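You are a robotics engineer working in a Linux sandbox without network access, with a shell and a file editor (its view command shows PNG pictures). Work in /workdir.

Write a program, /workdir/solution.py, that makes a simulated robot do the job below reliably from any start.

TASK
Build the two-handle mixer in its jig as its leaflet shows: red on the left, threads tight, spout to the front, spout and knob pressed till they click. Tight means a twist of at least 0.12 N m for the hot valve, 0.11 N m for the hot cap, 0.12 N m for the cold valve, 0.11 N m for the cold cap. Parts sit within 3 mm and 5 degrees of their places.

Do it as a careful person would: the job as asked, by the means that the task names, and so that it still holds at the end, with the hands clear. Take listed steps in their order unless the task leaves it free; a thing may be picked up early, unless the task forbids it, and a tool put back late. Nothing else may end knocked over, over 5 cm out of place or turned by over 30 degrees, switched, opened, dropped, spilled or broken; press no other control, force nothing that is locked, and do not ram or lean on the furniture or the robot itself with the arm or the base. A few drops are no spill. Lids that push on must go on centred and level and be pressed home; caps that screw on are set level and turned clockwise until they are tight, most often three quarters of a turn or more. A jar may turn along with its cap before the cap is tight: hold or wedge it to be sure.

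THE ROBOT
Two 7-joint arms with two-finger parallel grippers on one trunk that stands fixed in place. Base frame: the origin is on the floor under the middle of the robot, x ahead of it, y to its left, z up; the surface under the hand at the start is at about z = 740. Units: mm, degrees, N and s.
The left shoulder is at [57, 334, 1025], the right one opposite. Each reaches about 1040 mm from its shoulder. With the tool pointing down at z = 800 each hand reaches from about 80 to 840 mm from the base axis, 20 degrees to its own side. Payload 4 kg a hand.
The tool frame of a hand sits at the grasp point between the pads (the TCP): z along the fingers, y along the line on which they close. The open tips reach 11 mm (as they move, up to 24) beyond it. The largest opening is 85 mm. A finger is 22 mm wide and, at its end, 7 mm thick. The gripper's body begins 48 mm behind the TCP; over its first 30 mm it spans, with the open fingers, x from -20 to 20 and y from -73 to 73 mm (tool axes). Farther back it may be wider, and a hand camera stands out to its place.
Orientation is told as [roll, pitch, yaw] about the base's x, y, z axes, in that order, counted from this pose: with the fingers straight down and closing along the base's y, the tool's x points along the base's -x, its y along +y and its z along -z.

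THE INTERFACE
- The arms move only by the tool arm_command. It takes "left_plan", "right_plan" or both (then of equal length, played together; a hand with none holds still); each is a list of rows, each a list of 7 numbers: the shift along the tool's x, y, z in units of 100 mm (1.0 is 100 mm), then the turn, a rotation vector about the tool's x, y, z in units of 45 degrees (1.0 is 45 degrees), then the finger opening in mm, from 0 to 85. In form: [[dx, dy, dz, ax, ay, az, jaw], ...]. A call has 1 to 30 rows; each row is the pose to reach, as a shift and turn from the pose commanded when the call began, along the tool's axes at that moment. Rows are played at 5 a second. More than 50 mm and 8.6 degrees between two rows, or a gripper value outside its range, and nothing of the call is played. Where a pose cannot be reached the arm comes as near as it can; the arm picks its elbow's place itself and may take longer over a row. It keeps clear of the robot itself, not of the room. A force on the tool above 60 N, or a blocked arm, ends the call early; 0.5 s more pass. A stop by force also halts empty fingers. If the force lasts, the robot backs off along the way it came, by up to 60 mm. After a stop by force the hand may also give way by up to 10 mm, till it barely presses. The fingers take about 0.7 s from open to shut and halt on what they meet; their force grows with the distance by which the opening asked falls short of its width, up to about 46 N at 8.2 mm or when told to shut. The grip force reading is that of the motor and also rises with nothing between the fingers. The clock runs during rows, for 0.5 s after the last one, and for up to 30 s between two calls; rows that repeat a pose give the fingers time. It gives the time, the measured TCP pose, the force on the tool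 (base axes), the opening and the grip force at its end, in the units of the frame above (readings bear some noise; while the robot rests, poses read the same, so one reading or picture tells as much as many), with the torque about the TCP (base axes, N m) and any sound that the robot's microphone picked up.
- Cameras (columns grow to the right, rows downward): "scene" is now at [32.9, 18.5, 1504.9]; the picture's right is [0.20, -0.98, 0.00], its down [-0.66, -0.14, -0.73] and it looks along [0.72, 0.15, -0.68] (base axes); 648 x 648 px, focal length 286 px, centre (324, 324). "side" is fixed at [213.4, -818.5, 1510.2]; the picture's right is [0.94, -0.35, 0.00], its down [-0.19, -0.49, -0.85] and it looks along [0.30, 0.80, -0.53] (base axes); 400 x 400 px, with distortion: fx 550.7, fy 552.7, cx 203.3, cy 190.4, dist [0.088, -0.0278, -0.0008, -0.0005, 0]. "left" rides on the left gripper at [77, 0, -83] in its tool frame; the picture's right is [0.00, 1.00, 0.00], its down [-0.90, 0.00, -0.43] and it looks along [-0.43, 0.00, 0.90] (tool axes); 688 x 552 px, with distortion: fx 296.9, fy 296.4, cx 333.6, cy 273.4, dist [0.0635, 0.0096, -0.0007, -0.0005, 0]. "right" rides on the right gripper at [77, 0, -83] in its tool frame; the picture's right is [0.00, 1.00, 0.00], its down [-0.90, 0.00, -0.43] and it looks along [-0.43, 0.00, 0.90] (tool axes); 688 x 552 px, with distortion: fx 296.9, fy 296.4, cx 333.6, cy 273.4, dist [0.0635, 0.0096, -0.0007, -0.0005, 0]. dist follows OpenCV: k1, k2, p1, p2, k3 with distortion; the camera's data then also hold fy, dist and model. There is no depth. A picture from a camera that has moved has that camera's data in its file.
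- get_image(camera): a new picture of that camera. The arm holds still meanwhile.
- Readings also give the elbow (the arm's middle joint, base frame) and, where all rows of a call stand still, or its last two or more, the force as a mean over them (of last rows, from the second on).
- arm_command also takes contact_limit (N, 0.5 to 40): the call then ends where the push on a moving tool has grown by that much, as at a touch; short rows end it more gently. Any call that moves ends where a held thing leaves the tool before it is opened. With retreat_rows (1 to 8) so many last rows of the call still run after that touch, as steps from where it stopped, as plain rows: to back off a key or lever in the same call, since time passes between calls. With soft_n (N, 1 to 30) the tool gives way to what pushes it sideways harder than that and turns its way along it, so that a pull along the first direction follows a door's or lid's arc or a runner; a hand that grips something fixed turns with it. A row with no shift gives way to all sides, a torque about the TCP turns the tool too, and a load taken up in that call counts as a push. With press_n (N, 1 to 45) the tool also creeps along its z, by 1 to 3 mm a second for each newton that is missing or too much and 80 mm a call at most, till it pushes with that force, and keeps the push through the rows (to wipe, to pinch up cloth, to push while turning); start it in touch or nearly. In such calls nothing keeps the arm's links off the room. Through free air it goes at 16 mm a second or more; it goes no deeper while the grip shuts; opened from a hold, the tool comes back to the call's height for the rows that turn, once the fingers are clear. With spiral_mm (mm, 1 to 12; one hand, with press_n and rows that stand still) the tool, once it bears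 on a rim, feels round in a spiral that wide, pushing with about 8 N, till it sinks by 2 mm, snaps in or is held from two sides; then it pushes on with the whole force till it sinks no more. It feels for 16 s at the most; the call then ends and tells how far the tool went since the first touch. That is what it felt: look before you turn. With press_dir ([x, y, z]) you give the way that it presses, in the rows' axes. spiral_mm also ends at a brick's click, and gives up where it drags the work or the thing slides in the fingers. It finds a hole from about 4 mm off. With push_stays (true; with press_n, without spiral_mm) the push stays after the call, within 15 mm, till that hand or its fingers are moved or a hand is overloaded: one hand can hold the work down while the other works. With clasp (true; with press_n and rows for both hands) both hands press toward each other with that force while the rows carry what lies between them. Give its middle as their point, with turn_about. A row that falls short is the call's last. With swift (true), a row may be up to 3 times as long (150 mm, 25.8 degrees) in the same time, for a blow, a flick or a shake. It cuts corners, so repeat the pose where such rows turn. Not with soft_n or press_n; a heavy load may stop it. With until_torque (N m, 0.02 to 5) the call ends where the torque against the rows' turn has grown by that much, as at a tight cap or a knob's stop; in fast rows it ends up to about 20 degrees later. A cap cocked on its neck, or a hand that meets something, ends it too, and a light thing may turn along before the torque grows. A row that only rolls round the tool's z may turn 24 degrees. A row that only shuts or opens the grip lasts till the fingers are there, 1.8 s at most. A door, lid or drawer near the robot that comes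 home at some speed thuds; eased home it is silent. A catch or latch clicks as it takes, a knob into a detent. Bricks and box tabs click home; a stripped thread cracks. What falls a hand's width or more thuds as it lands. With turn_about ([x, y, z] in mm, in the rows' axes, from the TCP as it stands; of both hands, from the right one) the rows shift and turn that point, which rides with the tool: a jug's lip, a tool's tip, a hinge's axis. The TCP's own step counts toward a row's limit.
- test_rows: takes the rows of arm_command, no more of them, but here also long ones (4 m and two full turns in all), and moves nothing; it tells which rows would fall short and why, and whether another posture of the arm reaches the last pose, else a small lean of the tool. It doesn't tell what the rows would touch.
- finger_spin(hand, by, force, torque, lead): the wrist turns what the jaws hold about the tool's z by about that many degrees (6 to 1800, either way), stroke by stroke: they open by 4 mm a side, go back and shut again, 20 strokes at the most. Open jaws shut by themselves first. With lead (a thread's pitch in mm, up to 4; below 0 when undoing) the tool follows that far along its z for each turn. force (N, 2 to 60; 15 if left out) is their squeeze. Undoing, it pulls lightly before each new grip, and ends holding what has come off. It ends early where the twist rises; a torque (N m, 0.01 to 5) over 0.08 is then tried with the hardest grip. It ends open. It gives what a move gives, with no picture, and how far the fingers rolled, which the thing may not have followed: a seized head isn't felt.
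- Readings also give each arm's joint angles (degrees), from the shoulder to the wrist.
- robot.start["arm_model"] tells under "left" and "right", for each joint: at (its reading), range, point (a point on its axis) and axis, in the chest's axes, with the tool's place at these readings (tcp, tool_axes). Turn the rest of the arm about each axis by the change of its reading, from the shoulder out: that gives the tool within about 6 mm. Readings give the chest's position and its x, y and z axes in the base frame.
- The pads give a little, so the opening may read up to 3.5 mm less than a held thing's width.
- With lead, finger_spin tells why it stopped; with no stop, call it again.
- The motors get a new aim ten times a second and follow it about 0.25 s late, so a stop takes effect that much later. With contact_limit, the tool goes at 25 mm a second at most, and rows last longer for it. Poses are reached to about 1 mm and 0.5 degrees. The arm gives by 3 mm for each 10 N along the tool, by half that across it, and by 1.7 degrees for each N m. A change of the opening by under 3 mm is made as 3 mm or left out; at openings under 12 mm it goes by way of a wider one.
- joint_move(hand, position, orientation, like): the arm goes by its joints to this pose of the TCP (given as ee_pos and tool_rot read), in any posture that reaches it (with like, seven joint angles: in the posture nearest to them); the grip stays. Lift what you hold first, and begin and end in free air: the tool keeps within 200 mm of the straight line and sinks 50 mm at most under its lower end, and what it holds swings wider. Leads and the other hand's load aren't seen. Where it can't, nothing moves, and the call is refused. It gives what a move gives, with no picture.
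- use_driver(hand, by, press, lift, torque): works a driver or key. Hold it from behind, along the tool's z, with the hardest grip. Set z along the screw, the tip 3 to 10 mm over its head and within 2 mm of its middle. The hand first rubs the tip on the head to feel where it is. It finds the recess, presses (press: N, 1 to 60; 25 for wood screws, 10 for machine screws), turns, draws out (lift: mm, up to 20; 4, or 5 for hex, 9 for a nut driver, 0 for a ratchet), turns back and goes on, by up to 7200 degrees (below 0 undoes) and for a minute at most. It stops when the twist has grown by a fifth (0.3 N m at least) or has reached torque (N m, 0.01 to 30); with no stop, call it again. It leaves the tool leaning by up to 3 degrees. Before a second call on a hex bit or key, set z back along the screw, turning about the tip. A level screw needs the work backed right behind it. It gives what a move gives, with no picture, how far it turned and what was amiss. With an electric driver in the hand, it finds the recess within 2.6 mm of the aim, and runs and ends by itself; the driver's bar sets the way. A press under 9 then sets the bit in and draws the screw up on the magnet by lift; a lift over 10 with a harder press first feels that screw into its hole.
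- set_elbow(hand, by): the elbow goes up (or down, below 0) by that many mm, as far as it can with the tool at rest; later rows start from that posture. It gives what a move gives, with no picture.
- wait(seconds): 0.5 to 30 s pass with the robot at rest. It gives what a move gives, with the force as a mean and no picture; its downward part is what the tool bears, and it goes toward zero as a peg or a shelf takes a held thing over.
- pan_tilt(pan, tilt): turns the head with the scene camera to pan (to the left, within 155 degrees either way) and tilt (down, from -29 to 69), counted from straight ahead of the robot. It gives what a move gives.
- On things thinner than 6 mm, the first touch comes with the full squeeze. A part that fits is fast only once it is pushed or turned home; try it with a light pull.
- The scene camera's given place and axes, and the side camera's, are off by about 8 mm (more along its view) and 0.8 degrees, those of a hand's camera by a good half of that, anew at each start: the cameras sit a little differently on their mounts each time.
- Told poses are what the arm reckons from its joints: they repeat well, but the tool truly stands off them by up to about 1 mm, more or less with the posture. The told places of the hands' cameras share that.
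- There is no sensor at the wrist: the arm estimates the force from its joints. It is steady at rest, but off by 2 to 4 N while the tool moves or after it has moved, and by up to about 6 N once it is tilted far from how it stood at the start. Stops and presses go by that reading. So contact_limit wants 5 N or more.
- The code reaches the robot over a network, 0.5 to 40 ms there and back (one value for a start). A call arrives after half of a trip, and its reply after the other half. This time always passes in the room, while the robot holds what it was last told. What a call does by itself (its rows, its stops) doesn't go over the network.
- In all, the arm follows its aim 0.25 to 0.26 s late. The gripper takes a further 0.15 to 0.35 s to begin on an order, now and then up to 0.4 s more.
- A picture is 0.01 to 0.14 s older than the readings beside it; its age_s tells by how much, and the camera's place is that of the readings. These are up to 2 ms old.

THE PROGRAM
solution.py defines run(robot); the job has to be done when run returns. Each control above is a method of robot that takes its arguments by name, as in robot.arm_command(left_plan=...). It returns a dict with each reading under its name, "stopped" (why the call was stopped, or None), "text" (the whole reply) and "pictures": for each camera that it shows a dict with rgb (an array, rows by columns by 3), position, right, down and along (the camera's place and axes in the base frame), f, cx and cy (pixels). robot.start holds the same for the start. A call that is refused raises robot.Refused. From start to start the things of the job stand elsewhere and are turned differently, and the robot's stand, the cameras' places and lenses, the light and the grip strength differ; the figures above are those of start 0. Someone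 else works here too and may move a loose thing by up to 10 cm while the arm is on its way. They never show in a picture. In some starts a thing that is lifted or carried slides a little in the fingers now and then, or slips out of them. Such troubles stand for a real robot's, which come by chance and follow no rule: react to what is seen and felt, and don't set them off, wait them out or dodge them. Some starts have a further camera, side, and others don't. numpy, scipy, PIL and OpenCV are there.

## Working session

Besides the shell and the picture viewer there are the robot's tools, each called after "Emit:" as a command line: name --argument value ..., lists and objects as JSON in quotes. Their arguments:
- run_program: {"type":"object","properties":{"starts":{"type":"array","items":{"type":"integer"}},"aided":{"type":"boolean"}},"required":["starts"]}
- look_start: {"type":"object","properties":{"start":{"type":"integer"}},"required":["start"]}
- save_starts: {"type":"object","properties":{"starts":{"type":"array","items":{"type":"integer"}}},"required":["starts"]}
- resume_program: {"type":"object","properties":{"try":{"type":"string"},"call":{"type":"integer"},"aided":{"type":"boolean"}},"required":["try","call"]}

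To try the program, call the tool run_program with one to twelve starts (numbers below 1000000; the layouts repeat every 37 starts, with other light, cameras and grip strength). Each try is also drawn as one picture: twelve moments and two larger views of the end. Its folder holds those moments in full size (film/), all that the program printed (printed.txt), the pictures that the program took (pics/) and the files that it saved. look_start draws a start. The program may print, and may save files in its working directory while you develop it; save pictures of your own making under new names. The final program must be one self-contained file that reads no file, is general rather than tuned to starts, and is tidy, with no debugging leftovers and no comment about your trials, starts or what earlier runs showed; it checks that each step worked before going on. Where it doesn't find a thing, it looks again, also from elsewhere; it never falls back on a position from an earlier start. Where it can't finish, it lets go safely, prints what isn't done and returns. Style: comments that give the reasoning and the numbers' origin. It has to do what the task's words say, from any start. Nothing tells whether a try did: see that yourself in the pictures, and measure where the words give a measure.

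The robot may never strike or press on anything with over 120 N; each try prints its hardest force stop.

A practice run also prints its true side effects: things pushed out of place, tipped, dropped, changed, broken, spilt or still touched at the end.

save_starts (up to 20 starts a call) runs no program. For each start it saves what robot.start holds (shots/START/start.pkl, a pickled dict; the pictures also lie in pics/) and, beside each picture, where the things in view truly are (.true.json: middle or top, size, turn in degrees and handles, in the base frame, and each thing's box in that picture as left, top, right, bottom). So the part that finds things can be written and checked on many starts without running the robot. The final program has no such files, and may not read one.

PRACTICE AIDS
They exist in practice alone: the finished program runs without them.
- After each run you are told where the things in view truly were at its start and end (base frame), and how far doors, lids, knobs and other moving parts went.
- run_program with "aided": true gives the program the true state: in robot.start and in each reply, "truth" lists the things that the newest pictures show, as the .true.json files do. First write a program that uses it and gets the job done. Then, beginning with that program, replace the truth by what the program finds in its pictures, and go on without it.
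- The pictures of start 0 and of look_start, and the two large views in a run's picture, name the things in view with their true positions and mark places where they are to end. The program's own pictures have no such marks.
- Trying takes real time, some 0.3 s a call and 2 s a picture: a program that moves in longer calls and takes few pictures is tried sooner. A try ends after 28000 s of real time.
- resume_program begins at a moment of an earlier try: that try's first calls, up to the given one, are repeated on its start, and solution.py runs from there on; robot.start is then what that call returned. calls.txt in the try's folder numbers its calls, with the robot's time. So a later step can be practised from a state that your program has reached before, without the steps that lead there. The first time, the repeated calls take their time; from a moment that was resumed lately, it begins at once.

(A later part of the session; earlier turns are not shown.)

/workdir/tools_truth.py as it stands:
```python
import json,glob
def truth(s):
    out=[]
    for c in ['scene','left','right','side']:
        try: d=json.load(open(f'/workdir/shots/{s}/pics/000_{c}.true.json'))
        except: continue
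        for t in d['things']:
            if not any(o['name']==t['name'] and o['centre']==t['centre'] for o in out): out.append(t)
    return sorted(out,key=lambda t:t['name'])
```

```bash
cd /workdir; python3 -c "
from tools_truth import *
import pickle
for s in range(3,37):
    d=pickle.load(open(f'shots/{s}/start.pkl','rb'))
    T=truth(s)
    b=[t for t in T if t['name']=='tap board']
    if not b:
        print('== NO BOARD',s,[(t['name'],t['centre']) for t in T]); continue
    b=b[0]
    print('==',s,b['centre'],b['yaw'],len(d['pictures']))
    o=[]
    for t in T:
        if 'size' not in t: o.append(t['name']); continue
        if t['name']=='tap board': continue
        c=t['centre']
        o.append('%s(%d,%d,%d y%d t%d)'%(t['name'].replace('bell ','').replace('cross ','').replace('swan ','').replace('waste ','').replace('rod k','k').replace('spout r','r').replace('tap ',''),c[0]-b['centre'][0],c[1]-b['centre'][1],c[2],t['yaw'],t['tilt']))
    print('  ',' '.join(o))
"
```

```text
== 3 [690.0, 50.0, 763.0] -90.0 4
   shroud(-171,233,766 y97 t24) shroud(-105,-215,769 y-90 t0) cold cap(-105,-290,757 y-90 t0) cold valve(-105,-140,784 y-90 t0) handle(-27,124,760 y1 t0) handle(1,-127,760 y-175 t0) hot cap(-75,320,757 y77 t0) hot valve(-146,15,761 y-43 t90) microfibre cloth knob(-10,-260,760 y-90 t0) ring(64,291,758 y-1 t0) spout(100,187,834 y-179 t3) body(-33,0,793 y-90 t0) rod(90,-150,797 y-90 t0)
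== NO BOARD 4 [('bell shroud', [506.0, 235.0, 764.0]), ('bell shroud', [585.0, -215.0, 769.0]), ('cold cap', [585.0, -290.0, 757.0]), ('cold valve', [585.0, -140.0, 784.0]), ('cross handle', [708.0, 156.0, 760.0]), ('cross handle', [695.0, -151.0, 760.0]), ('hot cap', [629.0, 235.0, 757.0]), ('hot valve', [592.0, 93.0, 761.0]), ('rod knob', [686.0, -244.0, 757.0]), ('spout ring', [667.0, 308.0, 758.0]), ('swan spout', [790.0, 186.0, 834.0]), ('tap body', [657.0, 0.0, 793.0]), ('waste rod', [780.0, -150.0, 797.0])]
== NO BOARD 5 [('bell shroud', [601.0, 293.0, 769.0]), ('bell shroud', [635.0, -165.0, 769.0]), ('cold cap', [635.0, -240.0, 757.0]), ('cold valve', [635.0, -90.0, 784.0]), ('cross handle', [725.0, 210.0, 760.0]), ('cross handle', [725.0, -110.0, 760.0]), ('hot cap', [571.0, 355.0, 753.0]), ('hot valve', [582.0, 17.0, 761.0]), ('rod knob', [747.0, -186.0, 757.0]), ('spout ring', [733.0, 389.0, 758.0]), ('swan spout', [840.0, 237.0, 834.0]), ('tap body', [707.0, 50.0, 793.0]), ('waste rod', [830.0, -100.0, 797.0])]
== 6 [640.0, -50.0, 763.0] -90.0 4
   shroud(-137,230,769 y-13 t0) shroud(-105,-215,769 y-90 t0) cold cap(-105,-290,757 y-90 t0) cold valve(-105,-140,784 y-90 t0) handle(-25,185,760 y-1 t0) handle(-32,-200,760 y-12 t0) hot cap(-64,349,753 y118 t40) hot valve(-118,-34,761 y86 t90) microfibre cloth knob(-10,-260,760 y-90 t0) ring(24,289,758 y-120 t0) spout(100,187,834 y-179 t3) body(-33,0,793 y-90 t0) rod(90,-150,797 y-90 t0)
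== NO BOARD 7 [('bell shroud', [622.0, 383.0, 769.0]), ('bell shroud', [635.0, -65.0, 769.0]), ('cold cap', [635.0, -140.0, 757.0]), ('cold valve', [635.0, 10.0, 784.0]), ('cross handle', [710.0, 281.0, 760.0]), ('cross handle', [740.0, -53.0, 760.0]), ('hot cap', [564.0, 379.0, 747.0]), ('hot valve', [635.0, 290.0, 784.0]), ('rod knob', [733.0, -123.0, 757.0]), ('spout ring', [706.0, 435.0, 758.0]), ('swan spout', [840.0, 336.0, 834.0]), ('tap body', [707.0, 150.0, 793.0]), ('waste rod', [830.0, 0.0, 797.0])]
== 8 [640.0, 0.0, 763.0] -90.0 4
   shroud(-106,274,769 y-172 t0) shroud(-105,-215,769 y-90 t0) cold cap(-105,-290,757 y-90 t0) cold valve(-105,-140,784 y-90 t0) handle(-27,192,760 y-33 t0) handle(-25,-132,760 y-108 t0) hot cap(-180,297,747 y-117 t0) hot valve(-154,-89,761 y-74 t90) knob(-30,-250,757 y-137 t90) ring(-18,292,758 y-85 t0) spout(100,187,834 y-179 t3) body(-33,0,793 y-90 t0) rod(90,-150,797 y-90 t0)
== NO BOARD 9 [('bell shroud', [591.0, 264.0, 769.0]), ('bell shroud', [585.0, -215.0, 769.0]), ('cold cap', [585.0, -290.0, 757.0]), ('cold valve', [585.0, -140.0, 784.0]), ('cross handle', [675.0, 160.0, 760.0]), ('cross handle', [675.0, -160.0, 760.0]), ('hot cap', [520.0, 334.0, 752.0]), ('hot valve', [588.0, 2.0, 761.0]), ('rod knob', [672.0, -253.0, 757.0]), ('spout ring', [699.0, 335.0, 758.0]), ('swan spout', [790.0, 187.0, 834.0]), ('tap body', [657.0, 0.0, 793.0]), ('waste rod', [780.0, -150.0, 797.0])]
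== NO BOARD 10 [('bell shroud', [556.0, 375.0, 769.0]), ('bell shroud', [585.0, -115.0, 769.0]), ('cold cap', [585.0, -190.0, 757.0]), ('cold valve', [585.0, -40.0, 784.0]), ('cross handle', [675.0, 260.0, 760.0]), ('cross handle', [675.0, -60.0, 760.0]), ('hot cap', [537.0, 292.0, 757.0]), ('hot valve', [649.0, 403.0, 761.0]), ('rod knob', [685.0, -146.0, 757.0]), ('spout ring', [711.0, 393.0, 758.0]), ('swan spout', [790.0, 287.0, 834.0]), ('tap body', [657.0, 100.0, 793.0]), ('waste rod', [780.0, -50.0, 797.0])]
== 11 [640.0, 50.0, 763.0] -90.0 4
   shroud(-176,292,765 y76 t18) shroud(-105,-215,769 y-90 t0) cold cap(-105,-290,757 y-90 t0) cold valve(-105,-140,784 y-90 t0) handle(-15,160,760 y-90 t0) handle(6,-165,760 y47 t0) hot cap(-176,197,752 y-92 t89) hot valve(-111,2,761 y130 t90) microfibre cloth knob(0,-248,757 y91 t90) ring(-10,306,758 y-111 t0) spout(100,186,834 y-180 t3) body(-33,0,793 y-90 t0) rod(90,-150,797 y-90 t0)
== 12 [640.0, 150.0, 763.0] -90.0 4
   shroud(-135,217,769 y-55 t0) shroud(-105,-215,769 y-90 t0) cold cap(-105,-290,757 y-90 t0) cold valve(-105,-140,784 y-90 t0) handle(14,152,760 y-123 t0) handle(12,-148,760 y-115 t0) hot cap(-67,379,747 y54 t0) hot valve(-112,-23,761 y65 t90) knob(10,-274,757 y39 t90) ring(-34,264,758 y-177 t0) spout(100,186,834 y-180 t3) body(-33,0,793 y-90 t0) rod(90,-150,797 y-90 t0)
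== NO BOARD 13 [('bell shroud', [568.0, 243.0, 766.0]), ('bell shroud', [635.0, -165.0, 769.0]), ('cold cap', [635.0, -240.0, 757.0]), ('cold valve', [635.0, -90.0, 784.0]), ('cross handle', [709.0, 214.0, 760.0]), ('cross handle', [725.0, -110.0, 760.0]), ('hot cap', [669.0, 398.0, 753.0]), ('hot valve', [540.0, -32.0, 751.0]), ('rod knob', [730.0, -210.0, 760.0]), ('spout ring', [780.0, 367.0, 758.0]), ('swan spout', [840.0, 236.0, 834.0]), ('tap body', [707.0, 50.0, 793.0]), ('waste rod', [830.0, -100.0, 797.0])]
== 14 [740.0, 0.0, 763.0] -90.0 4
   shroud(-143,233,769 y-48 t0) shroud(-105,-215,769 y-90 t0) cold cap(-105,-290,757 y-90 t0) cold valve(-105,-140,784 y-90 t0) handle(-31,175,760 y-172 t0) handle(-15,-160,760 y-90 t0) hot cap(-182,293,747 y130 t0) hot valve(-145,-1,761 y-117 t90) knob(-20,-273,757 y-88 t90) ring(15,326,758 y56 t0) spout(100,187,834 y-179 t3) body(-33,0,793 y-90 t0) rod(90,-150,797 y-90 t0)
== NO BOARD 15 [('bell shroud', [561.0, 243.0, 764.0]), ('bell shroud', [635.0, -165.0, 769.0]), ('cold cap', [635.0, -240.0, 757.0]), ('cold valve', [635.0, -90.0, 784.0]), ('cross handle', [725.0, 210.0, 760.0]), ('cross handle', [739.0, -121.0, 760.0]), ('hot cap', [665.0, 315.0, 757.0]), ('hot valve', [556.0, 50.0, 751.0]), ('rod knob', [730.0, -210.0, 760.0]), ('spout ring', [800.0, 373.0, 758.0]), ('swan spout', [840.0, 237.0, 834.0]), ('tap body', [707.0, 50.0, 793.0]), ('waste rod', [830.0, -100.0, 797.0])]
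== 16 [640.0, 0.0, 763.0] -90.0 4
   shroud(-199,248,759 y114 t0) shroud(-105,-215,769 y-90 t0) cold cap(-105,-290,757 y-90 t0) cold valve(-105,-140,784 y-90 t0) handle(-15,160,760 y-90 t0) handle(-15,-160,760 y-90 t0) hot cap(-179,355,747 y-94 t0) hot valve(-162,98,761 y163 t90) knob(-10,-260,760 y-90 t0) ring(17,298,758 y20 t0) spout(100,187,834 y-179 t3) body(-33,0,793 y-90 t0) rod(90,-150,797 y-90 t0)
== NO BOARD 17 [('bell shroud', [562.0, 290.0, 765.0]), ('bell shroud', [635.0, -165.0, 769.0]), ('cold cap', [635.0, -240.0, 757.0]), ('cold valve', [635.0, -90.0, 784.0]), ('cross handle', [738.0, 245.0, 760.0]), ('cross handle', [725.0, -110.0, 760.0]), ('hot cap', [678.0, 354.0, 757.0]), ('hot valve', [624.0, 136.0, 761.0]), ('rod knob', [732.0, -225.0, 757.0]), ('spout ring', [803.0, 376.0, 758.0]), ('swan spout', [840.0, 237.0, 834.0]), ('waste rod', [830.0, -100.0, 797.0])]
== 18 [690.0, -50.0, 763.0] -90.0 4
   shroud(-153,277,769 y-100 t0) shroud(-105,-215,769 y-90 t0) cold cap(-105,-290,757 y-90 t0) cold valve(-105,-140,784 y-90 t0) handle(-15,160,760 y-90 t0) handle(-15,-160,760 y-90 t0) hot cap(-74,320,757 y-26 t0) hot valve(-152,21,761 y-172 t90) knob(-4,-222,757 y16 t90) ring(54,324,758 y106 t0) spout(100,187,834 y-179 t3) body(-33,0,793 y-90 t0) rod(90,-150,797 y-90 t0)
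== 19 [640.0, 50.0, 763.0] -90.0 4
   shroud(-127,205,769 y-91 t0) shroud(-105,-215,769 y-90 t0) cold cap(-105,-290,757 y-90 t0) cold valve(-105,-140,784 y-90 t0) handle(-15,160,760 y-90 t0) handle(-15,-160,760 y-90 t0) hot cap(-153,257,757 y-12 t0) hot valve(-186,-121,751 y-165 t90) microfibre cloth knob(-29,-232,757 y32 t90) ring(37,254,758 y4 t0) spout(100,187,834 y-179 t3) body(-33,0,793 y-90 t0) rod(90,-150,797 y-90 t0)
== 20 [740.0, 0.0, 763.0] -90.0 4
   shroud(-81,267,769 y54 t0) shroud(-105,-215,769 y-90 t0) cold cap(-105,-290,757 y-90 t0) cold valve(-105,-140,784 y-90 t0) handle(-24,176,760 y76 t0) handle(-29,-198,760 y151 t0) hot cap(-199,259,747 y151 t0) hot valve(-117,88,761 y-65 t90) knob(-10,-260,760 y-90 t0) ring(39,327,758 y-65 t0) spout(100,186,834 y-180 t3) body(-33,0,793 y-90 t0) rod(90,-150,797 y-90 t0)
== 21 [690.0, 50.0, 763.0] -90.0 4
   shroud(-65,255,769 y92 t0) shroud(-105,-215,769 y-90 t0) cold cap(-105,-290,757 y-90 t0) cold valve(-105,-140,784 y-90 t0) handle(-15,160,760 y-90 t0) handle(-15,-160,760 y-90 t0) hot cap(-169,282,753 y146 t36) hot valve(-183,-2,751 y-160 t90) microfibre cloth knob(-29,-256,757 y85 t90) ring(53,333,758 y86 t0) spout(100,187,834 y-179 t3) body(-33,0,793 y-90 t0) rod(90,-150,797 y-90 t0)
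== 22 [690.0, 50.0, 763.0] -90.0 4
   shroud(-199,224,759 y81 t0) shroud(-105,-215,769 y-90 t0) cold cap(-105,-290,757 y-90 t0) cold valve(-105,-140,784 y-90 t0) handle(13,205,760 y100 t0) handle(-14,-144,760 y-130 t0) hot cap(-127,224,757 y15 t0) hot valve(-50,177,761 y51 t90) knob(-10,-260,760 y-90 t0) ring(4,362,748 y-111 t0) spout(100,186,834 y-180 t3) body(-33,0,793 y-90 t0) rod(90,-150,797 y-90 t0)
== 23 [640.0, 100.0, 763.0] -90.0 4
   shroud(-175,349,764 y-127 t15) shroud(-105,-215,769 y-90 t0) cold cap(-105,-290,757 y-90 t0) cold valve(-105,-140,784 y-90 t0) handle(-15,160,760 y-90 t0) handle(2,-137,760 y-15 t0) hot cap(-204,243,747 y104 t0) hot valve(-51,218,761 y-24 t90) knob(-10,-260,760 y-90 t0) ring(-7,358,753 y176 t15) spout(100,187,834 y-179 t3) body(-33,0,793 y-90 t0) rod(90,-150,797 y-90 t0)
== NO BOARD 24 [('bell shroud', [671.0, 196.0, 769.0]), ('bell shroud', [635.0, -265.0, 769.0]), ('cold cap', [635.0, -340.0, 757.0]), ('cold valve', [635.0, -190.0, 784.0]), ('cross handle', [725.0, 110.0, 760.0]), ('cross handle', [750.0, -194.0, 760.0]), ('hot cap', [604.0, 235.0, 757.0]), ('hot valve', [584.0, 56.0, 761.0]), ('rod knob', [730.0, -310.0, 760.0]), ('spout ring', [731.0, 287.0, 758.0]), ('swan spout', [840.0, 137.0, 834.0]), ('waste rod', [830.0, -200.0, 797.0])]
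== 25 [740.0, 100.0, 763.0] -90.0 4
   shroud(-175,239,765 y82 t20) shroud(-105,-215,769 y-90 t0) cold cap(-105,-290,757 y-90 t0) cold valve(-105,-140,784 y-90 t0) handle(15,190,760 y141 t0) handle(-9,-192,760 y-127 t0) hot cap(-173,361,747 y-2 t0) hot valve(-146,122,761 y99 t90) knob(5,-275,757 y139 t90) ring(-9,350,755 y91 t20) spout(100,186,834 y-180 t3) body(-33,0,793 y-90 t0) rod(90,-150,797 y-90 t0)
== 26 [640.0, 0.0, 763.0] -90.0 4
   shroud(-182,318,764 y-107 t15) shroud(-105,-215,769 y-90 t0) cold cap(-105,-290,757 y-90 t0) cold valve(-105,-140,784 y-90 t0) handle(-25,204,760 y39 t0) handle(10,-183,760 y-122 t0) hot cap(-173,236,747 y23 t0) hot valve(-168,101,753 y138 t85) knob(-10,-260,760 y-90 t0) ring(58,312,758 y94 t0) spout(100,187,834 y-179 t3) body(-33,0,793 y-90 t0) rod(90,-150,797 y-90 t0)
== 27 [640.0, -50.0, 763.0] -90.0 4
   shroud(-199,226,759 y-159 t0) shroud(-105,-215,769 y-90 t0) cold cap(-105,-290,757 y-90 t0) cold valve(-105,-140,784 y-90 t0) handle(10,160,760 y48 t0) handle(-12,-193,760 y3 t0) hot cap(-80,349,753 y31 t36) hot valve(-37,-129,761 y28 t90) microfibre cloth knob(-10,-260,760 y-90 t0) ring(-10,307,758 y127 t0) spout(100,187,834 y-179 t3) body(-33,0,793 y-90 t0) rod(90,-150,797 y-90 t0)
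== 28 [690.0, 100.0, 763.0] -90.0 4
   shroud(-79,256,769 y-81 t0) shroud(-105,-215,769 y-90 t0) cold cap(-105,-290,757 y-90 t0) cold valve(-105,-140,784 y-90 t0) handle(-15,160,760 y-90 t0) handle(15,-169,760 y89 t0) hot cap(-84,377,747 y108 t0) hot valve(-120,63,761 y9 t90) knob(6,-227,757 y-64 t90) ring(5,347,756 y-89 t24) spout(100,187,834 y-179 t3) body(-33,0,793 y-90 t0) rod(90,-150,797 y-90 t0)
== NO BOARD 29 [('bell shroud', [646.0, 274.0, 769.0]), ('bell shroud', [635.0, -215.0, 769.0]), ('cold cap', [635.0, -290.0, 757.0]), ('cold valve', [635.0, -140.0, 784.0]), ('cross handle', [725.0, 160.0, 760.0]), ('cross handle', [744.0, -205.0, 760.0]), ('hot cap', [560.0, 229.0, 747.0]), ('hot valve', [561.0, -11.0, 751.0]), ('rod knob', [730.0, -260.0, 760.0]), ('spout ring', [755.0, 313.0, 758.0]), ('swan spout', [840.0, 187.0, 834.0]), ('tap body', [707.0, 0.0, 793.0]), ('waste rod', [830.0, -150.0, 797.0])]
== 30 [640.0, 100.0, 763.0] -90.0 4
   shroud(-182,216,759 y-114 t0) shroud(-105,-215,769 y-90 t0) cold cap(-105,-290,757 y-90 t0) cold valve(-105,-140,784 y-90 t0) handle(-10,180,760 y-154 t0) handle(-28,-180,760 y-64 t0) hot cap(-188,274,747 y-152 t0) hot valve(-98,96,761 y17 t90) knob(-10,-260,760 y-90 t0) ring(3,307,758 y138 t0) spout(100,186,834 y-180 t3) body(-33,0,793 y-90 t0) rod(90,-150,797 y-90 t0)
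== 31 [640.0, 50.0, 763.0] -90.0 4
   shroud(-197,239,759 y28 t0) shroud(-105,-215,769 y-90 t0) cold cap(-105,-290,757 y-90 t0) cold valve(-105,-140,784 y-90 t0) handle(-15,160,760 y-90 t0) handle(-31,-190,760 y10 t0) hot cap(-169,304,753 y-94 t34) hot valve(-159,-3,761 y174 t90) knob(-27,-258,757 y95 t90) ring(60,328,758 y162 t0) spout(100,187,834 y-179 t3) body(-33,0,793 y-90 t0) rod(90,-150,797 y-90 t0)
== 32 [740.0, 0.0, 763.0] -90.0 4
   shroud(-114,258,769 y-11 t0) shroud(-105,-215,769 y-90 t0) cold cap(-105,-290,757 y-90 t0) cold valve(-105,-140,784 y-90 t0) handle(-15,160,760 y-90 t0) handle(-6,-196,760 y73 t0) hot cap(-182,246,747 y-119 t0) hot valve(-167,165,753 y-165 t84) knob(3,-279,757 y-61 t90) ring(-26,365,748 y163 t0) spout(100,186,834 y-180 t3) body(-33,0,793 y-90 t0) rod(90,-150,797 y-90 t0)
== NO BOARD 33 [('bell shroud', [573.0, 289.0, 769.0]), ('bell shroud', [585.0, -165.0, 769.0]), ('cold cap', [585.0, -240.0, 757.0]), ('cold valve', [585.0, -90.0, 784.0]), ('cross handle', [675.0, 210.0, 760.0]), ('cross handle', [675.0, -110.0, 760.0]), ('hot cap', [512.0, 250.0, 747.0]), ('hot valve', [585.0, 147.0, 761.0]), ('rod knob', [684.0, -194.0, 757.0]), ('spout ring', [669.0, 354.0, 758.0]), ('swan spout', [790.0, 237.0, 834.0]), ('tap body', [657.0, 50.0, 793.0]), ('waste rod', [780.0, -100.0, 797.0])]
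== 34 [690.0, 50.0, 763.0] -90.0 4
   shroud(-119,240,769 y-82 t0) shroud(-105,-215,769 y-90 t0) cold cap(-105,-290,757 y-90 t0) cold valve(-105,-140,784 y-90 t0) handle(9,181,760 y5 t0) handle(0,-200,760 y127 t0) hot cap(-76,354,747 y-30 t0) hot valve(-175,115,751 y-162 t90) knob(-10,-260,760 y-90 t0) ring(-4,313,758 y-47 t0) spout(100,186,834 y-180 t3) body(-33,0,793 y-90 t0) rod(90,-150,797 y-90 t0)
== 35 [640.0, 100.0, 763.0] -90.0 4
   shroud(-175,358,764 y-147 t14) shroud(-105,-215,769 y-90 t0) cold cap(-105,-290,757 y-90 t0) cold valve(-105,-140,784 y-90 t0) handle(-11,194,760 y-118 t0) handle(-15,-160,760 y-90 t0) hot cap(-66,332,757 y-66 t0) hot valve(-198,158,751 y160 t90) knob(-10,-260,760 y-90 t0) ring(155,249,758 y-110 t0) spout(100,187,834 y-179 t3) body(-33,0,793 y-90 t0) rod(90,-150,797 y-90 t0)
== 36 [690.0, 50.0, 763.0] -90.0 4
   shroud(-73,353,766 y-119 t21) shroud(-105,-215,769 y-90 t0) cold cap(-105,-290,757 y-90 t0) cold valve(-105,-140,784 y-90 t0) handle(-18,179,760 y40 t0) handle(-15,-160,760 y-90 t0) hot cap(-158,234,757 y-179 t0) hot valve(-125,-33,761 y-11 t90) knob(-10,-260,760 y-90 t0) ring(21,300,758 y34 t0) spout(100,187,834 y-179 t3) body(-33,0,793 y-90 t0) rod(90,-150,797 y-90 t0)
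```

```bash
cd /workdir; mkdir -p v; python3 -c "
from PIL import Image
im=Image.open('shots/0/pics/000_left.png'); im.crop((0,200,500,552)).resize((1500,1056),Image.LANCZOS).rotate(180).save('v/a.png')
im=Image.open('shots/0/pics/000_side.png'); im.crop((130,50,400,350)).resize((1080,1200),Image.LANCZOS).save('v/b.png')
"
```

```text
(no output)
```

View /workdir/v/a.png

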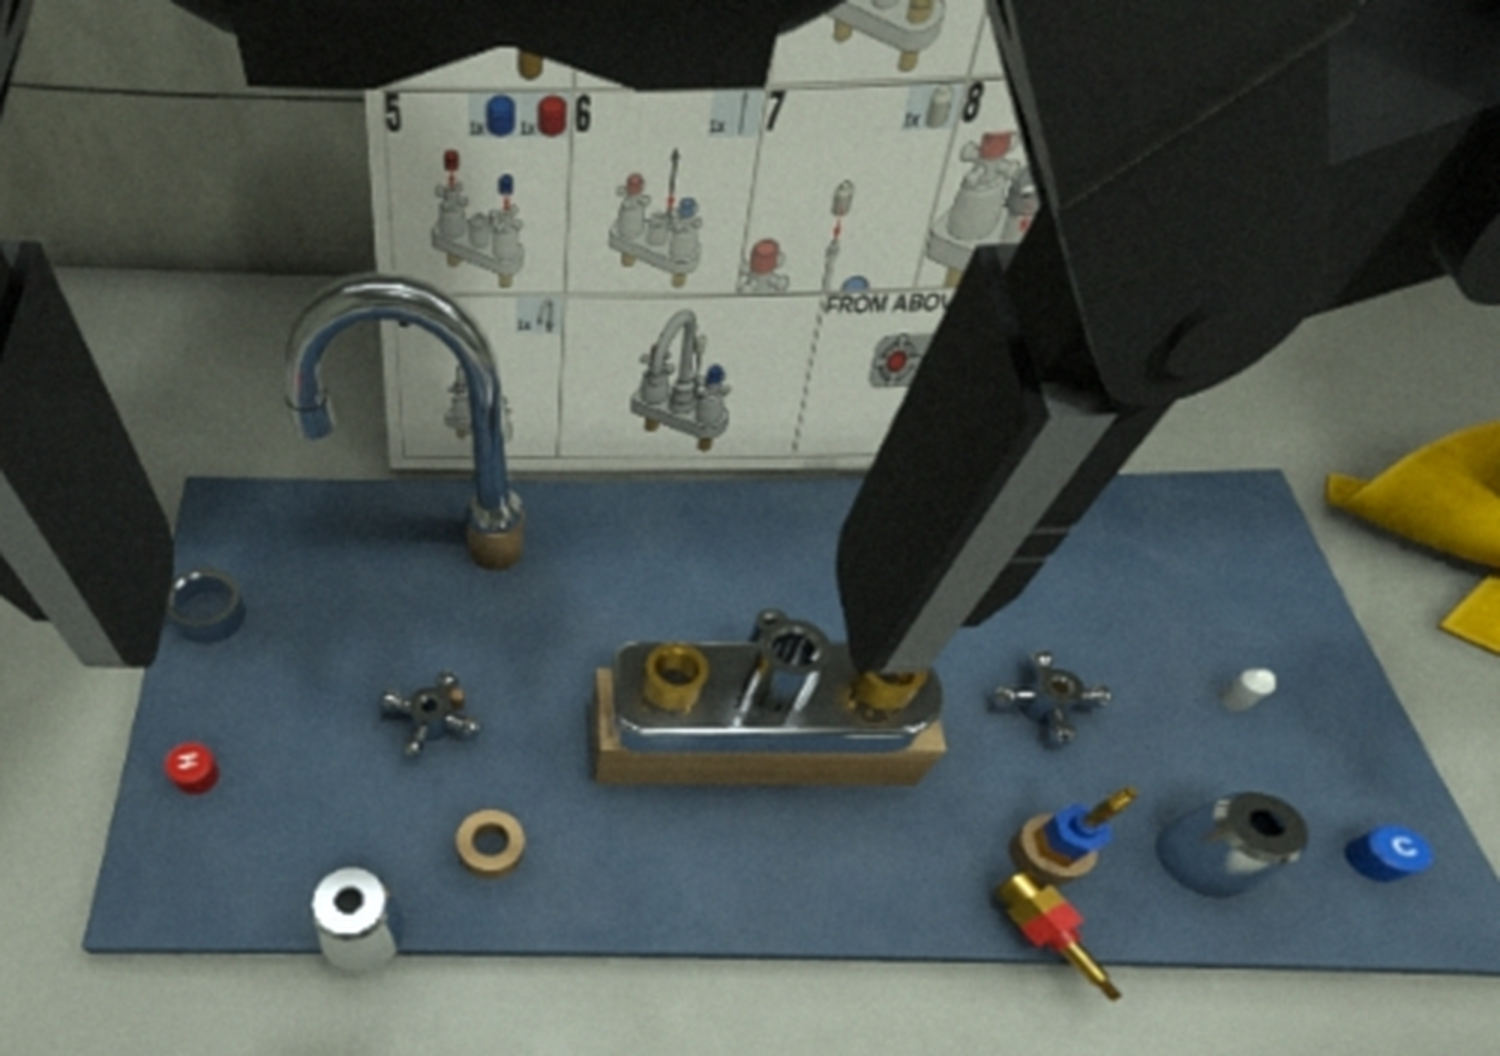

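View /workdir/v/b.png

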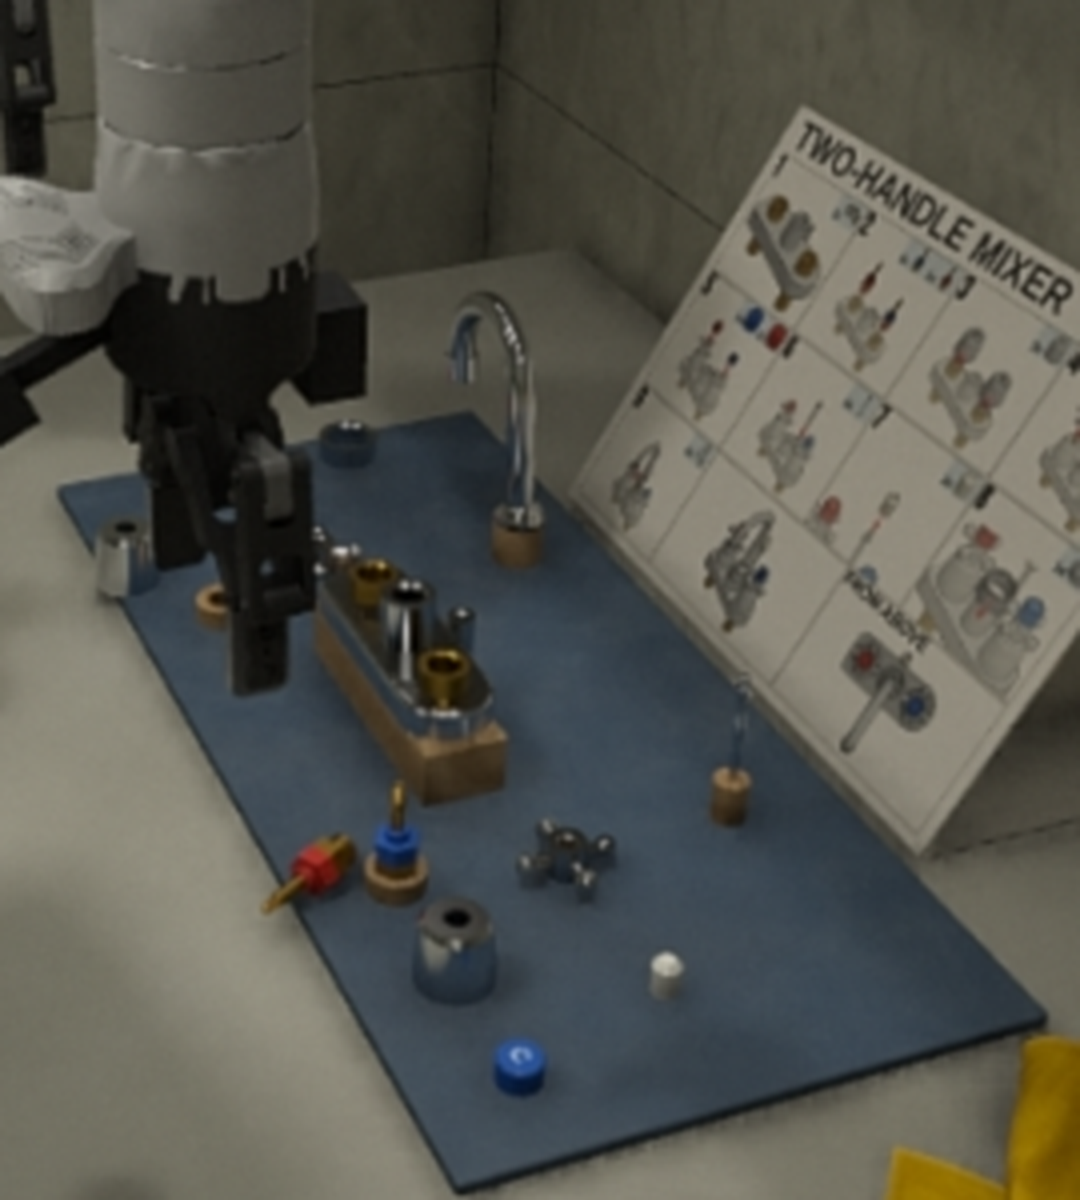

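```bash
cd /workdir; cat > lib0.py <<'E'
import numpy as np, pickle
from scipy.spatial.transform import Rotation as Rot
R0=np.diag([-1.,1.,-1.])
def rpy(r,p,y): return Rot.from_euler('xyz',[r,p,y],degrees=True).as_matrix()@R0
def to_rpy(R): return Rot.from_matrix(R@R0.T).as_euler('xyz',degrees=True)
class Arm:
    def __init__(s,bot,name):
        s.bot=bot; s.name=name; s.jaw=min(85.,bot.last[name+'_finger_gap']); s.sync()
    def sync(s):
        s.cp=s.p; s.cR=s.R
    @property
    def p(s): return np.array(s.bot.last[s.name+'_ee_pos'],float)
    @property
    def R(s): return rpy(*s.bot.last[s.name+'_tool_rot'])
    @property
    def F(s): return np.array(s.bot.last[s.name+'_ft_force'],float)
    @property
    def T(s): return np.array(s.bot.last[s.name+'_torque'],float)
    @property
    def gap(s): return s.bot.last[s.name+'_finger_gap']
    def row(s,p,R,jaw):
        d=s.cR.T@(p-s.cp)/100; a=Rot.from_matrix(s.cR.T@R).as_rotvec(degrees=True)/45
        return [float(x) for x in (*d,*a,jaw)]
    def show(s,tag=''):
        L=s.bot.last
        print(tag,s.name,'t',L['time_s'],'p',s.p,'rot',L[s.name+'_tool_rot'],'F',s.F,'T',s.T,'gap',s.gap,'gf',L[s.name+'_grip_force'],'stop',L['stopped'],'|',[l for l in L['text'].split('\n') if not l.startswith(('left_','right_','time_s','chest','head pan'))])
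    def go(s,p=None,R=None,jaw=None,step=40,astep=8,hold=0,**kw):
        p=s.cp if p is None else np.array(p,float); R=s.cR if R is None else R
        if jaw is not None: s.jaw=jaw
        p0,Ra=s.cp.copy(),s.cR.copy()
        rv=Rot.from_matrix(Ra.T@R).as_rotvec()
        n=int(max(1,np.ceil(np.linalg.norm(p-p0)/step),np.ceil(np.degrees(np.linalg.norm(rv))/astep)))
        poses=[(p0+(p-p0)*k/n,Ra@Rot.from_rotvec(rv*k/n).as_matrix()) for k in range(1,n+1)]+[(p,R)]*hold
        for i in range(0,len(poses),30):
            ch=poses[i:i+30]
            r=s.bot.call('arm_command',**{s.name+'_plan':[s.row(a,b,s.jaw) for a,b in ch]},**kw)
            if r['stopped'] or 'press_n' in kw or 'soft_n' in kw: s.sync(); break
            s.cp,s.cR=ch[-1]
        return r
    def look(s,name=None):
        r=s.bot.call('get_image',camera=s.name); pic=r['pictures'][s.name]
        s.bot.pics.append(dict(pic,truth=r.get('truth'),tp=s.p,tR=s.R,name=name,hand=s.name,gap=s.gap))
        return pic
class Bot:
    def __init__(s,robot):
        s.robot=robot; s.last=dict(robot.start); s.pics=[]
        s.L=Arm(s,'left'); s.R=Arm(s,'right')
    def call(s,f,**kw):
        r=getattr(s.robot,f)(**kw); s.last.update(r); return r
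    def save(s,fn='pics.pkl'): pickle.dump(s.pics,open(fn,'wb'))
np.set_printoptions(precision=2,suppress=True)
E
cat > ex1.py <<'E'
def run(robot):
    b=Bot(robot); L,R=b.L,b.R
    print(robot.start.keys()); print(robot.start.get('truth'))
    r=R.go([431,-300,1066]); print(r.keys(), r['pictures'].keys()); print(r['text'])
    for y in (230,150,70):
        L.go([760,y,1010],rpy(0,-45,0)); L.show(); L.look('leaf')
    for y in (230,70):
        L.go([790,y,930],rpy(0,-45,0)) if y<100 else L.go([740,y,960],rpy(0,-35,0))
        L.show(); L.look('leaf')
    L.go([640,150,1000],rpy(0,0,0))
    L.go([650,150,880],rpy(0,0,0)); L.show(); L.look('body')
    L.go([650,150,900],rpy(0,25,0)); L.show(); L.look('body')
    b.save()
E
cat lib0.py ex1.py > solution.py
```

```text
(no output)
```

Emit:
run_program --starts '[0]' --aided true

```text
start 0: the program ran to its end; ended at 15 s after 16 calls; force stops 0; side effects: none; picture: runs/003_start0/film.png
truly, at the start (base frame, mm): bell shroud middle [541.0, 354.0, 769.0], turned 29.0 degrees; cross handle middle [662.0, 324.0, 760.0], turned -21.0 degrees; bell shroud middle [585.0, -65.0, 769.0], turned -90.0 degrees; cross handle middle [675.0, -10.0, 760.0], turned -90.0 degrees; spout ring middle [737.0, 458.0, 758.0], turned 95.0 degrees; waste rod middle [780.0, 0.0, 797.0], turned -90.0 degrees; hot valve middle [538.0, 21.0, 761.0], turned -121.0 degrees; hot cap middle [628.0, 449.0, 757.0], turned -171.0 degrees; cold valve middle [585.0, 10.0, 784.0], turned -90.0 degrees; cold cap middle [585.0, -140.0, 757.0], turned -90.0 degrees; swan spout middle [789.0, 337.0, 834.0], turned -179.0 degrees; rod knob middle [680.0, -110.0, 760.0], turned -90.0 degrees; tap body middle [657.0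, 150.0, 793.0], turned -90.0 degrees; tap board middle [690.0, 150.0, 763.0], turned -90.0 degrees
truly, at the end (base frame, mm): bell shroud middle [541.0, 354.0, 769.0], turned 29.0 degrees; cross handle middle [662.0, 324.0, 760.0], turned -21.0 degrees; bell shroud middle [585.0, -65.0, 769.0], turned -90.0 degrees; cross handle middle [675.0, -10.0, 760.0], turned -90.0 degrees; spout ring middle [737.0, 458.0, 758.0], turned 95.0 degrees; waste rod middle [780.0, 0.0, 797.0], turned -90.0 degrees; hot valve middle [538.0, 21.0, 761.0], turned -121.0 degrees; cold valve middle [585.0, 10.0, 784.0], turned -90.0 degrees; cold cap middle [585.0, -140.0, 757.0], turned -90.0 degrees; swan spout middle [789.0, 337.0, 834.0], turned -179.0 degrees; rod knob middle [680.0, -110.0, 760.0], turned -90.0 degrees; tap body middle [657.0, 150.0, 793.0], turned -90.0 degrees; tap board middle [690.0, 150.0, 763.0], turned -90.0 degrees; mixer leaflet middle [960.0, 150.0, 873.0], turned -90.0 degrees
torque', 'right_finger_gap', 'right_grip_force', 'right_joint angles', 'right_elbow', "right joints allow a turn about the tool's z of", 'chest position', 'chest axes', 'head pan, tilt', 'truth', 'pictures']) dict_keys([])
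time_s: 1.5
left_ee_pos: [463.5, 283.3, 1091.0]
left_tool_rot: [0.0, 0.0, 0.0]
left_ft_force: [0.0, 0.7, -0.5]
left_torque: [-0.08, -0.02, 0.03]
left_finger_gap: 85.1
left_grip_force: 0.1
left_joint angles: [-38.1, 26.2, -70.2, 82.0, 24.5, 88.7, 149.4]
left_elbow: [196.0, 449.0, 1405.1]
right_ee_pos: [430.7, -300.7, 1066.3]
right_tool_rot: [0.1, 0.0, 0.0]
right_ft_force: [0.8, 0.7, 0.5]
right_torque: [-0.07, -0.03, -0.06]
right_finger_gap: 85.1
right_grip_force: 0.0
right_joint angles: [-29.1, 12.4, -41.3, 92.1, 8.2, 78.6, 166.8]
right_elbow: [131.8, -378.1, 1437.1]
right joints allow a turn about the tool's z of: [350.0, -10.0]
chest position: [-0.1, 0.1, 1024.7]
chest axes: [[1.0, -0.0001, 0.0], [0.0001, 1.0, 0.0], [0.0, 0.0, 1.0]]
head pan, tilt: [11.7, 42.8]
 left t 3.6 p [ 760.3  229.  1010.1] rot [0.1, -44.6, -0.4] F [-0.4  1.3  1.2] T [-0.18  0.11 -0.02] gap 85.1 gf 0.0 stop None | ["left joints allow a turn about the tool's z of: [60.0, -360.0]"]
 left t 4.6 p [ 760.2  150.1 1010. ] rot [0.2, -44.8, -0.2] F [-0.1  0.  -0.6] T [-0.06  0.08 -0.1 ] gap 85.1 gf 0.0 stop None | ["left joints allow a turn about the tool's z of: [70.0, -360.0]"]
 left t 5.6 p [ 760.3   69.3 1010.5] rot [0.1, -44.9, 0.0] F [-0.2  0.6  0.1] T [-0.08  0.09 -0.23] gap 85.1 gf 0.1 stop None | ["left joints allow a turn about the tool's z of: [70.0, -360.0]"]
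 left t 7.9 p [740.5 227.9 960.4] rot [-0.1, -35.1, 0.2] F [-0.8 -0.7  0.2] T [ 0.1   0.12 -0.03] gap 85.1 gf 0.1 stop None | ["left joints allow a turn about the tool's z of: [50.0, -360.0]"]
 left t 9.5 p [790.9  68.9 930. ] rot [0.0, -44.9, 0.2] F [0.2 2.3 0.2] T [-0.27  0.09 -0.2 ] gap 85.1 gf 0.0 stop None | ["left joints allow a turn about the tool's z of: [70.0, -360.0]"]
 left t 13.4 p [649.9 148.9 879.9] rot [0.0, -0.2, 0.0] F [-0.2  3.  -0.2] T [-0.51 -0.01 -0.09] gap 85.1 gf 0.1 stop None | ["left joints allow a turn about the tool's z of: [40.0, -360.0]"]
 left t 15.0 p [649.7 149.1 894.6] rot [0.1, 19.1, 0.0] F [-0.3  1.8 -0.9] T [-0.12 -0.02  0.07] gap 85.1 gf 0.1 stop None | ['left hand out of reach, approached as far as the arm can: row 4 (row 4: joint 6 at its end (1 is at the shoulder); short by 5.0 mm and 6.0 degrees)', "left joints allow a turn about the tool's z of: [10.0, -330.0]"]
```

```bash
cd /workdir; ls -R runs/003_start0 | head -50; cat runs/003_start0/calls.txt | cut -c1-150| head -5; python3 -c "
from PIL import Image
import glob
fs=sorted(glob.glob('runs/003_start0/pics/*left.png')); print(fs)
im=Image.open(fs[2]); im.rotate(180).resize((1376,1104),Image.LANCZOS).save('v/a.png')
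"
```

```text
runs/003_start0:
calls.txt
film
film.png
pics
pics.pkl
printed.txt
solution.py

runs/003_start0/film:
00_0s.png
01_0s.png
02_6s.png
03_6s.png
04_6s.png
05_6s.png
06_12s.png
07_12s.png
08_12s.png
09_12s.png
10_15s.png
11_15s.png

runs/003_start0/pics:
000_left.json
000_left.png
000_right.json
000_right.png
000_scene.json
000_scene.png
000_side.json
000_side.png
003_left.json
003_left.png
005_left.json
005_left.png
008_left.json
008_left.png
010_left.json
010_left.png
012_left.json
012_left.png
016_left.json
016_left.png
018_left.json
018_left.png
1 1.5 s arm_command
2 3.6 s arm_command
3 3.7 s get_image
4 4.6 s arm_command
5 4.7 s get_image
['runs/003_start0/pics/000_left.png', 'runs/003_start0/pics/003_left.png', 'runs/003_start0/pics/005_left.png', 'runs/003_start0/pics/008_left.png', 'runs/003_start0/pics/010_left.png', 'runs/003_start0/pics/012_left.png', 'runs/003_start0/pics/016_left.png', 'runs/003_start0/pics/018_left.png']
```

View /workdir/v/a.png

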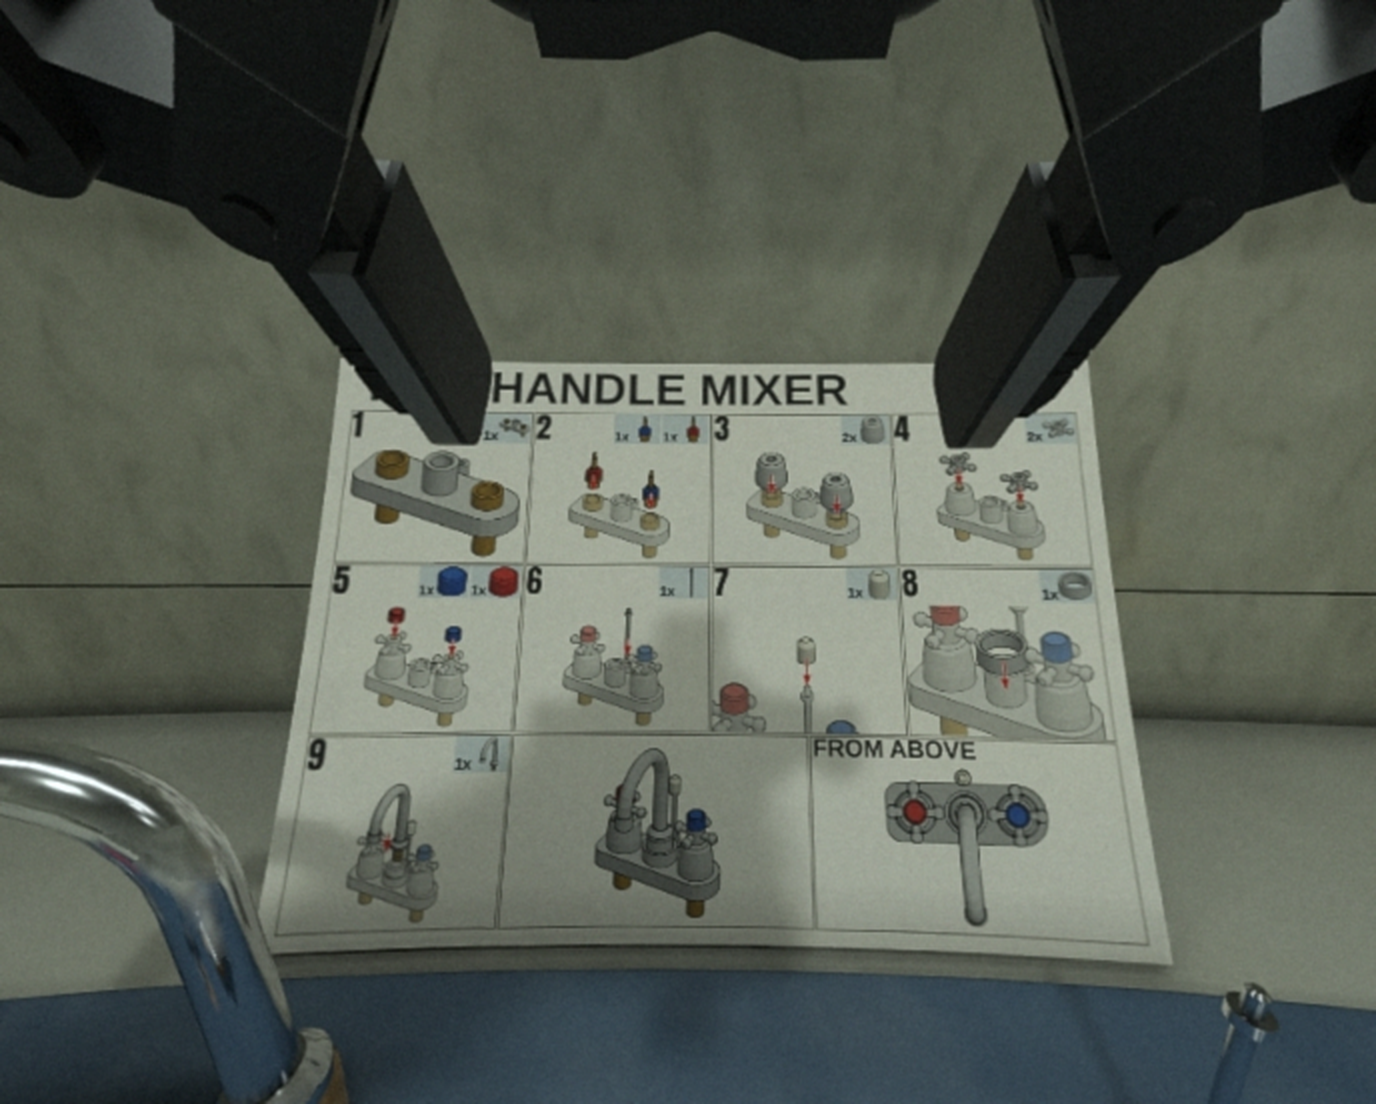

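```bash
cd /workdir; cat > crop.py <<'E'
import sys
from PIL import Image
# usage: crop.py out scale rot file:x0,y0,x1,y1 ...   (side by side, wrapped at 1500 px)
out=sys.argv[1]; sc=float(sys.argv[2]); rot=int(sys.argv[3])
ims=[]
for a in sys.argv[4:]:
    f,_,b=a.partition(':'); im=Image.open(f).convert('RGB')
    if b: im=im.crop(tuple(map(int,b.split(','))))
    im=im.resize((int(im.width*sc),int(im.height*sc)),Image.BICUBIC).rotate(rot,expand=True); ims.append(im)
x=y=h=W=0; pos=[]
for im in ims:
    if x and x+im.width>1600: x=0; y+=h; h=0
    pos.append((x,y)); x+=im.width; h=max(h,im.height); W=max(W,x)
o=Image.new('RGB',(W,y+h))
for im,p in zip(ims,pos): o.paste(im,p)
o.save(out)
E
P=runs/003_start0/pics; python3 crop.py v/a.png 3 180 $P/016_left.png:140,100,540,330;  python3 crop.py v/b.png 2.4 180 $P/012_left.png:150,0,688,400
```

```text
(no output)
```

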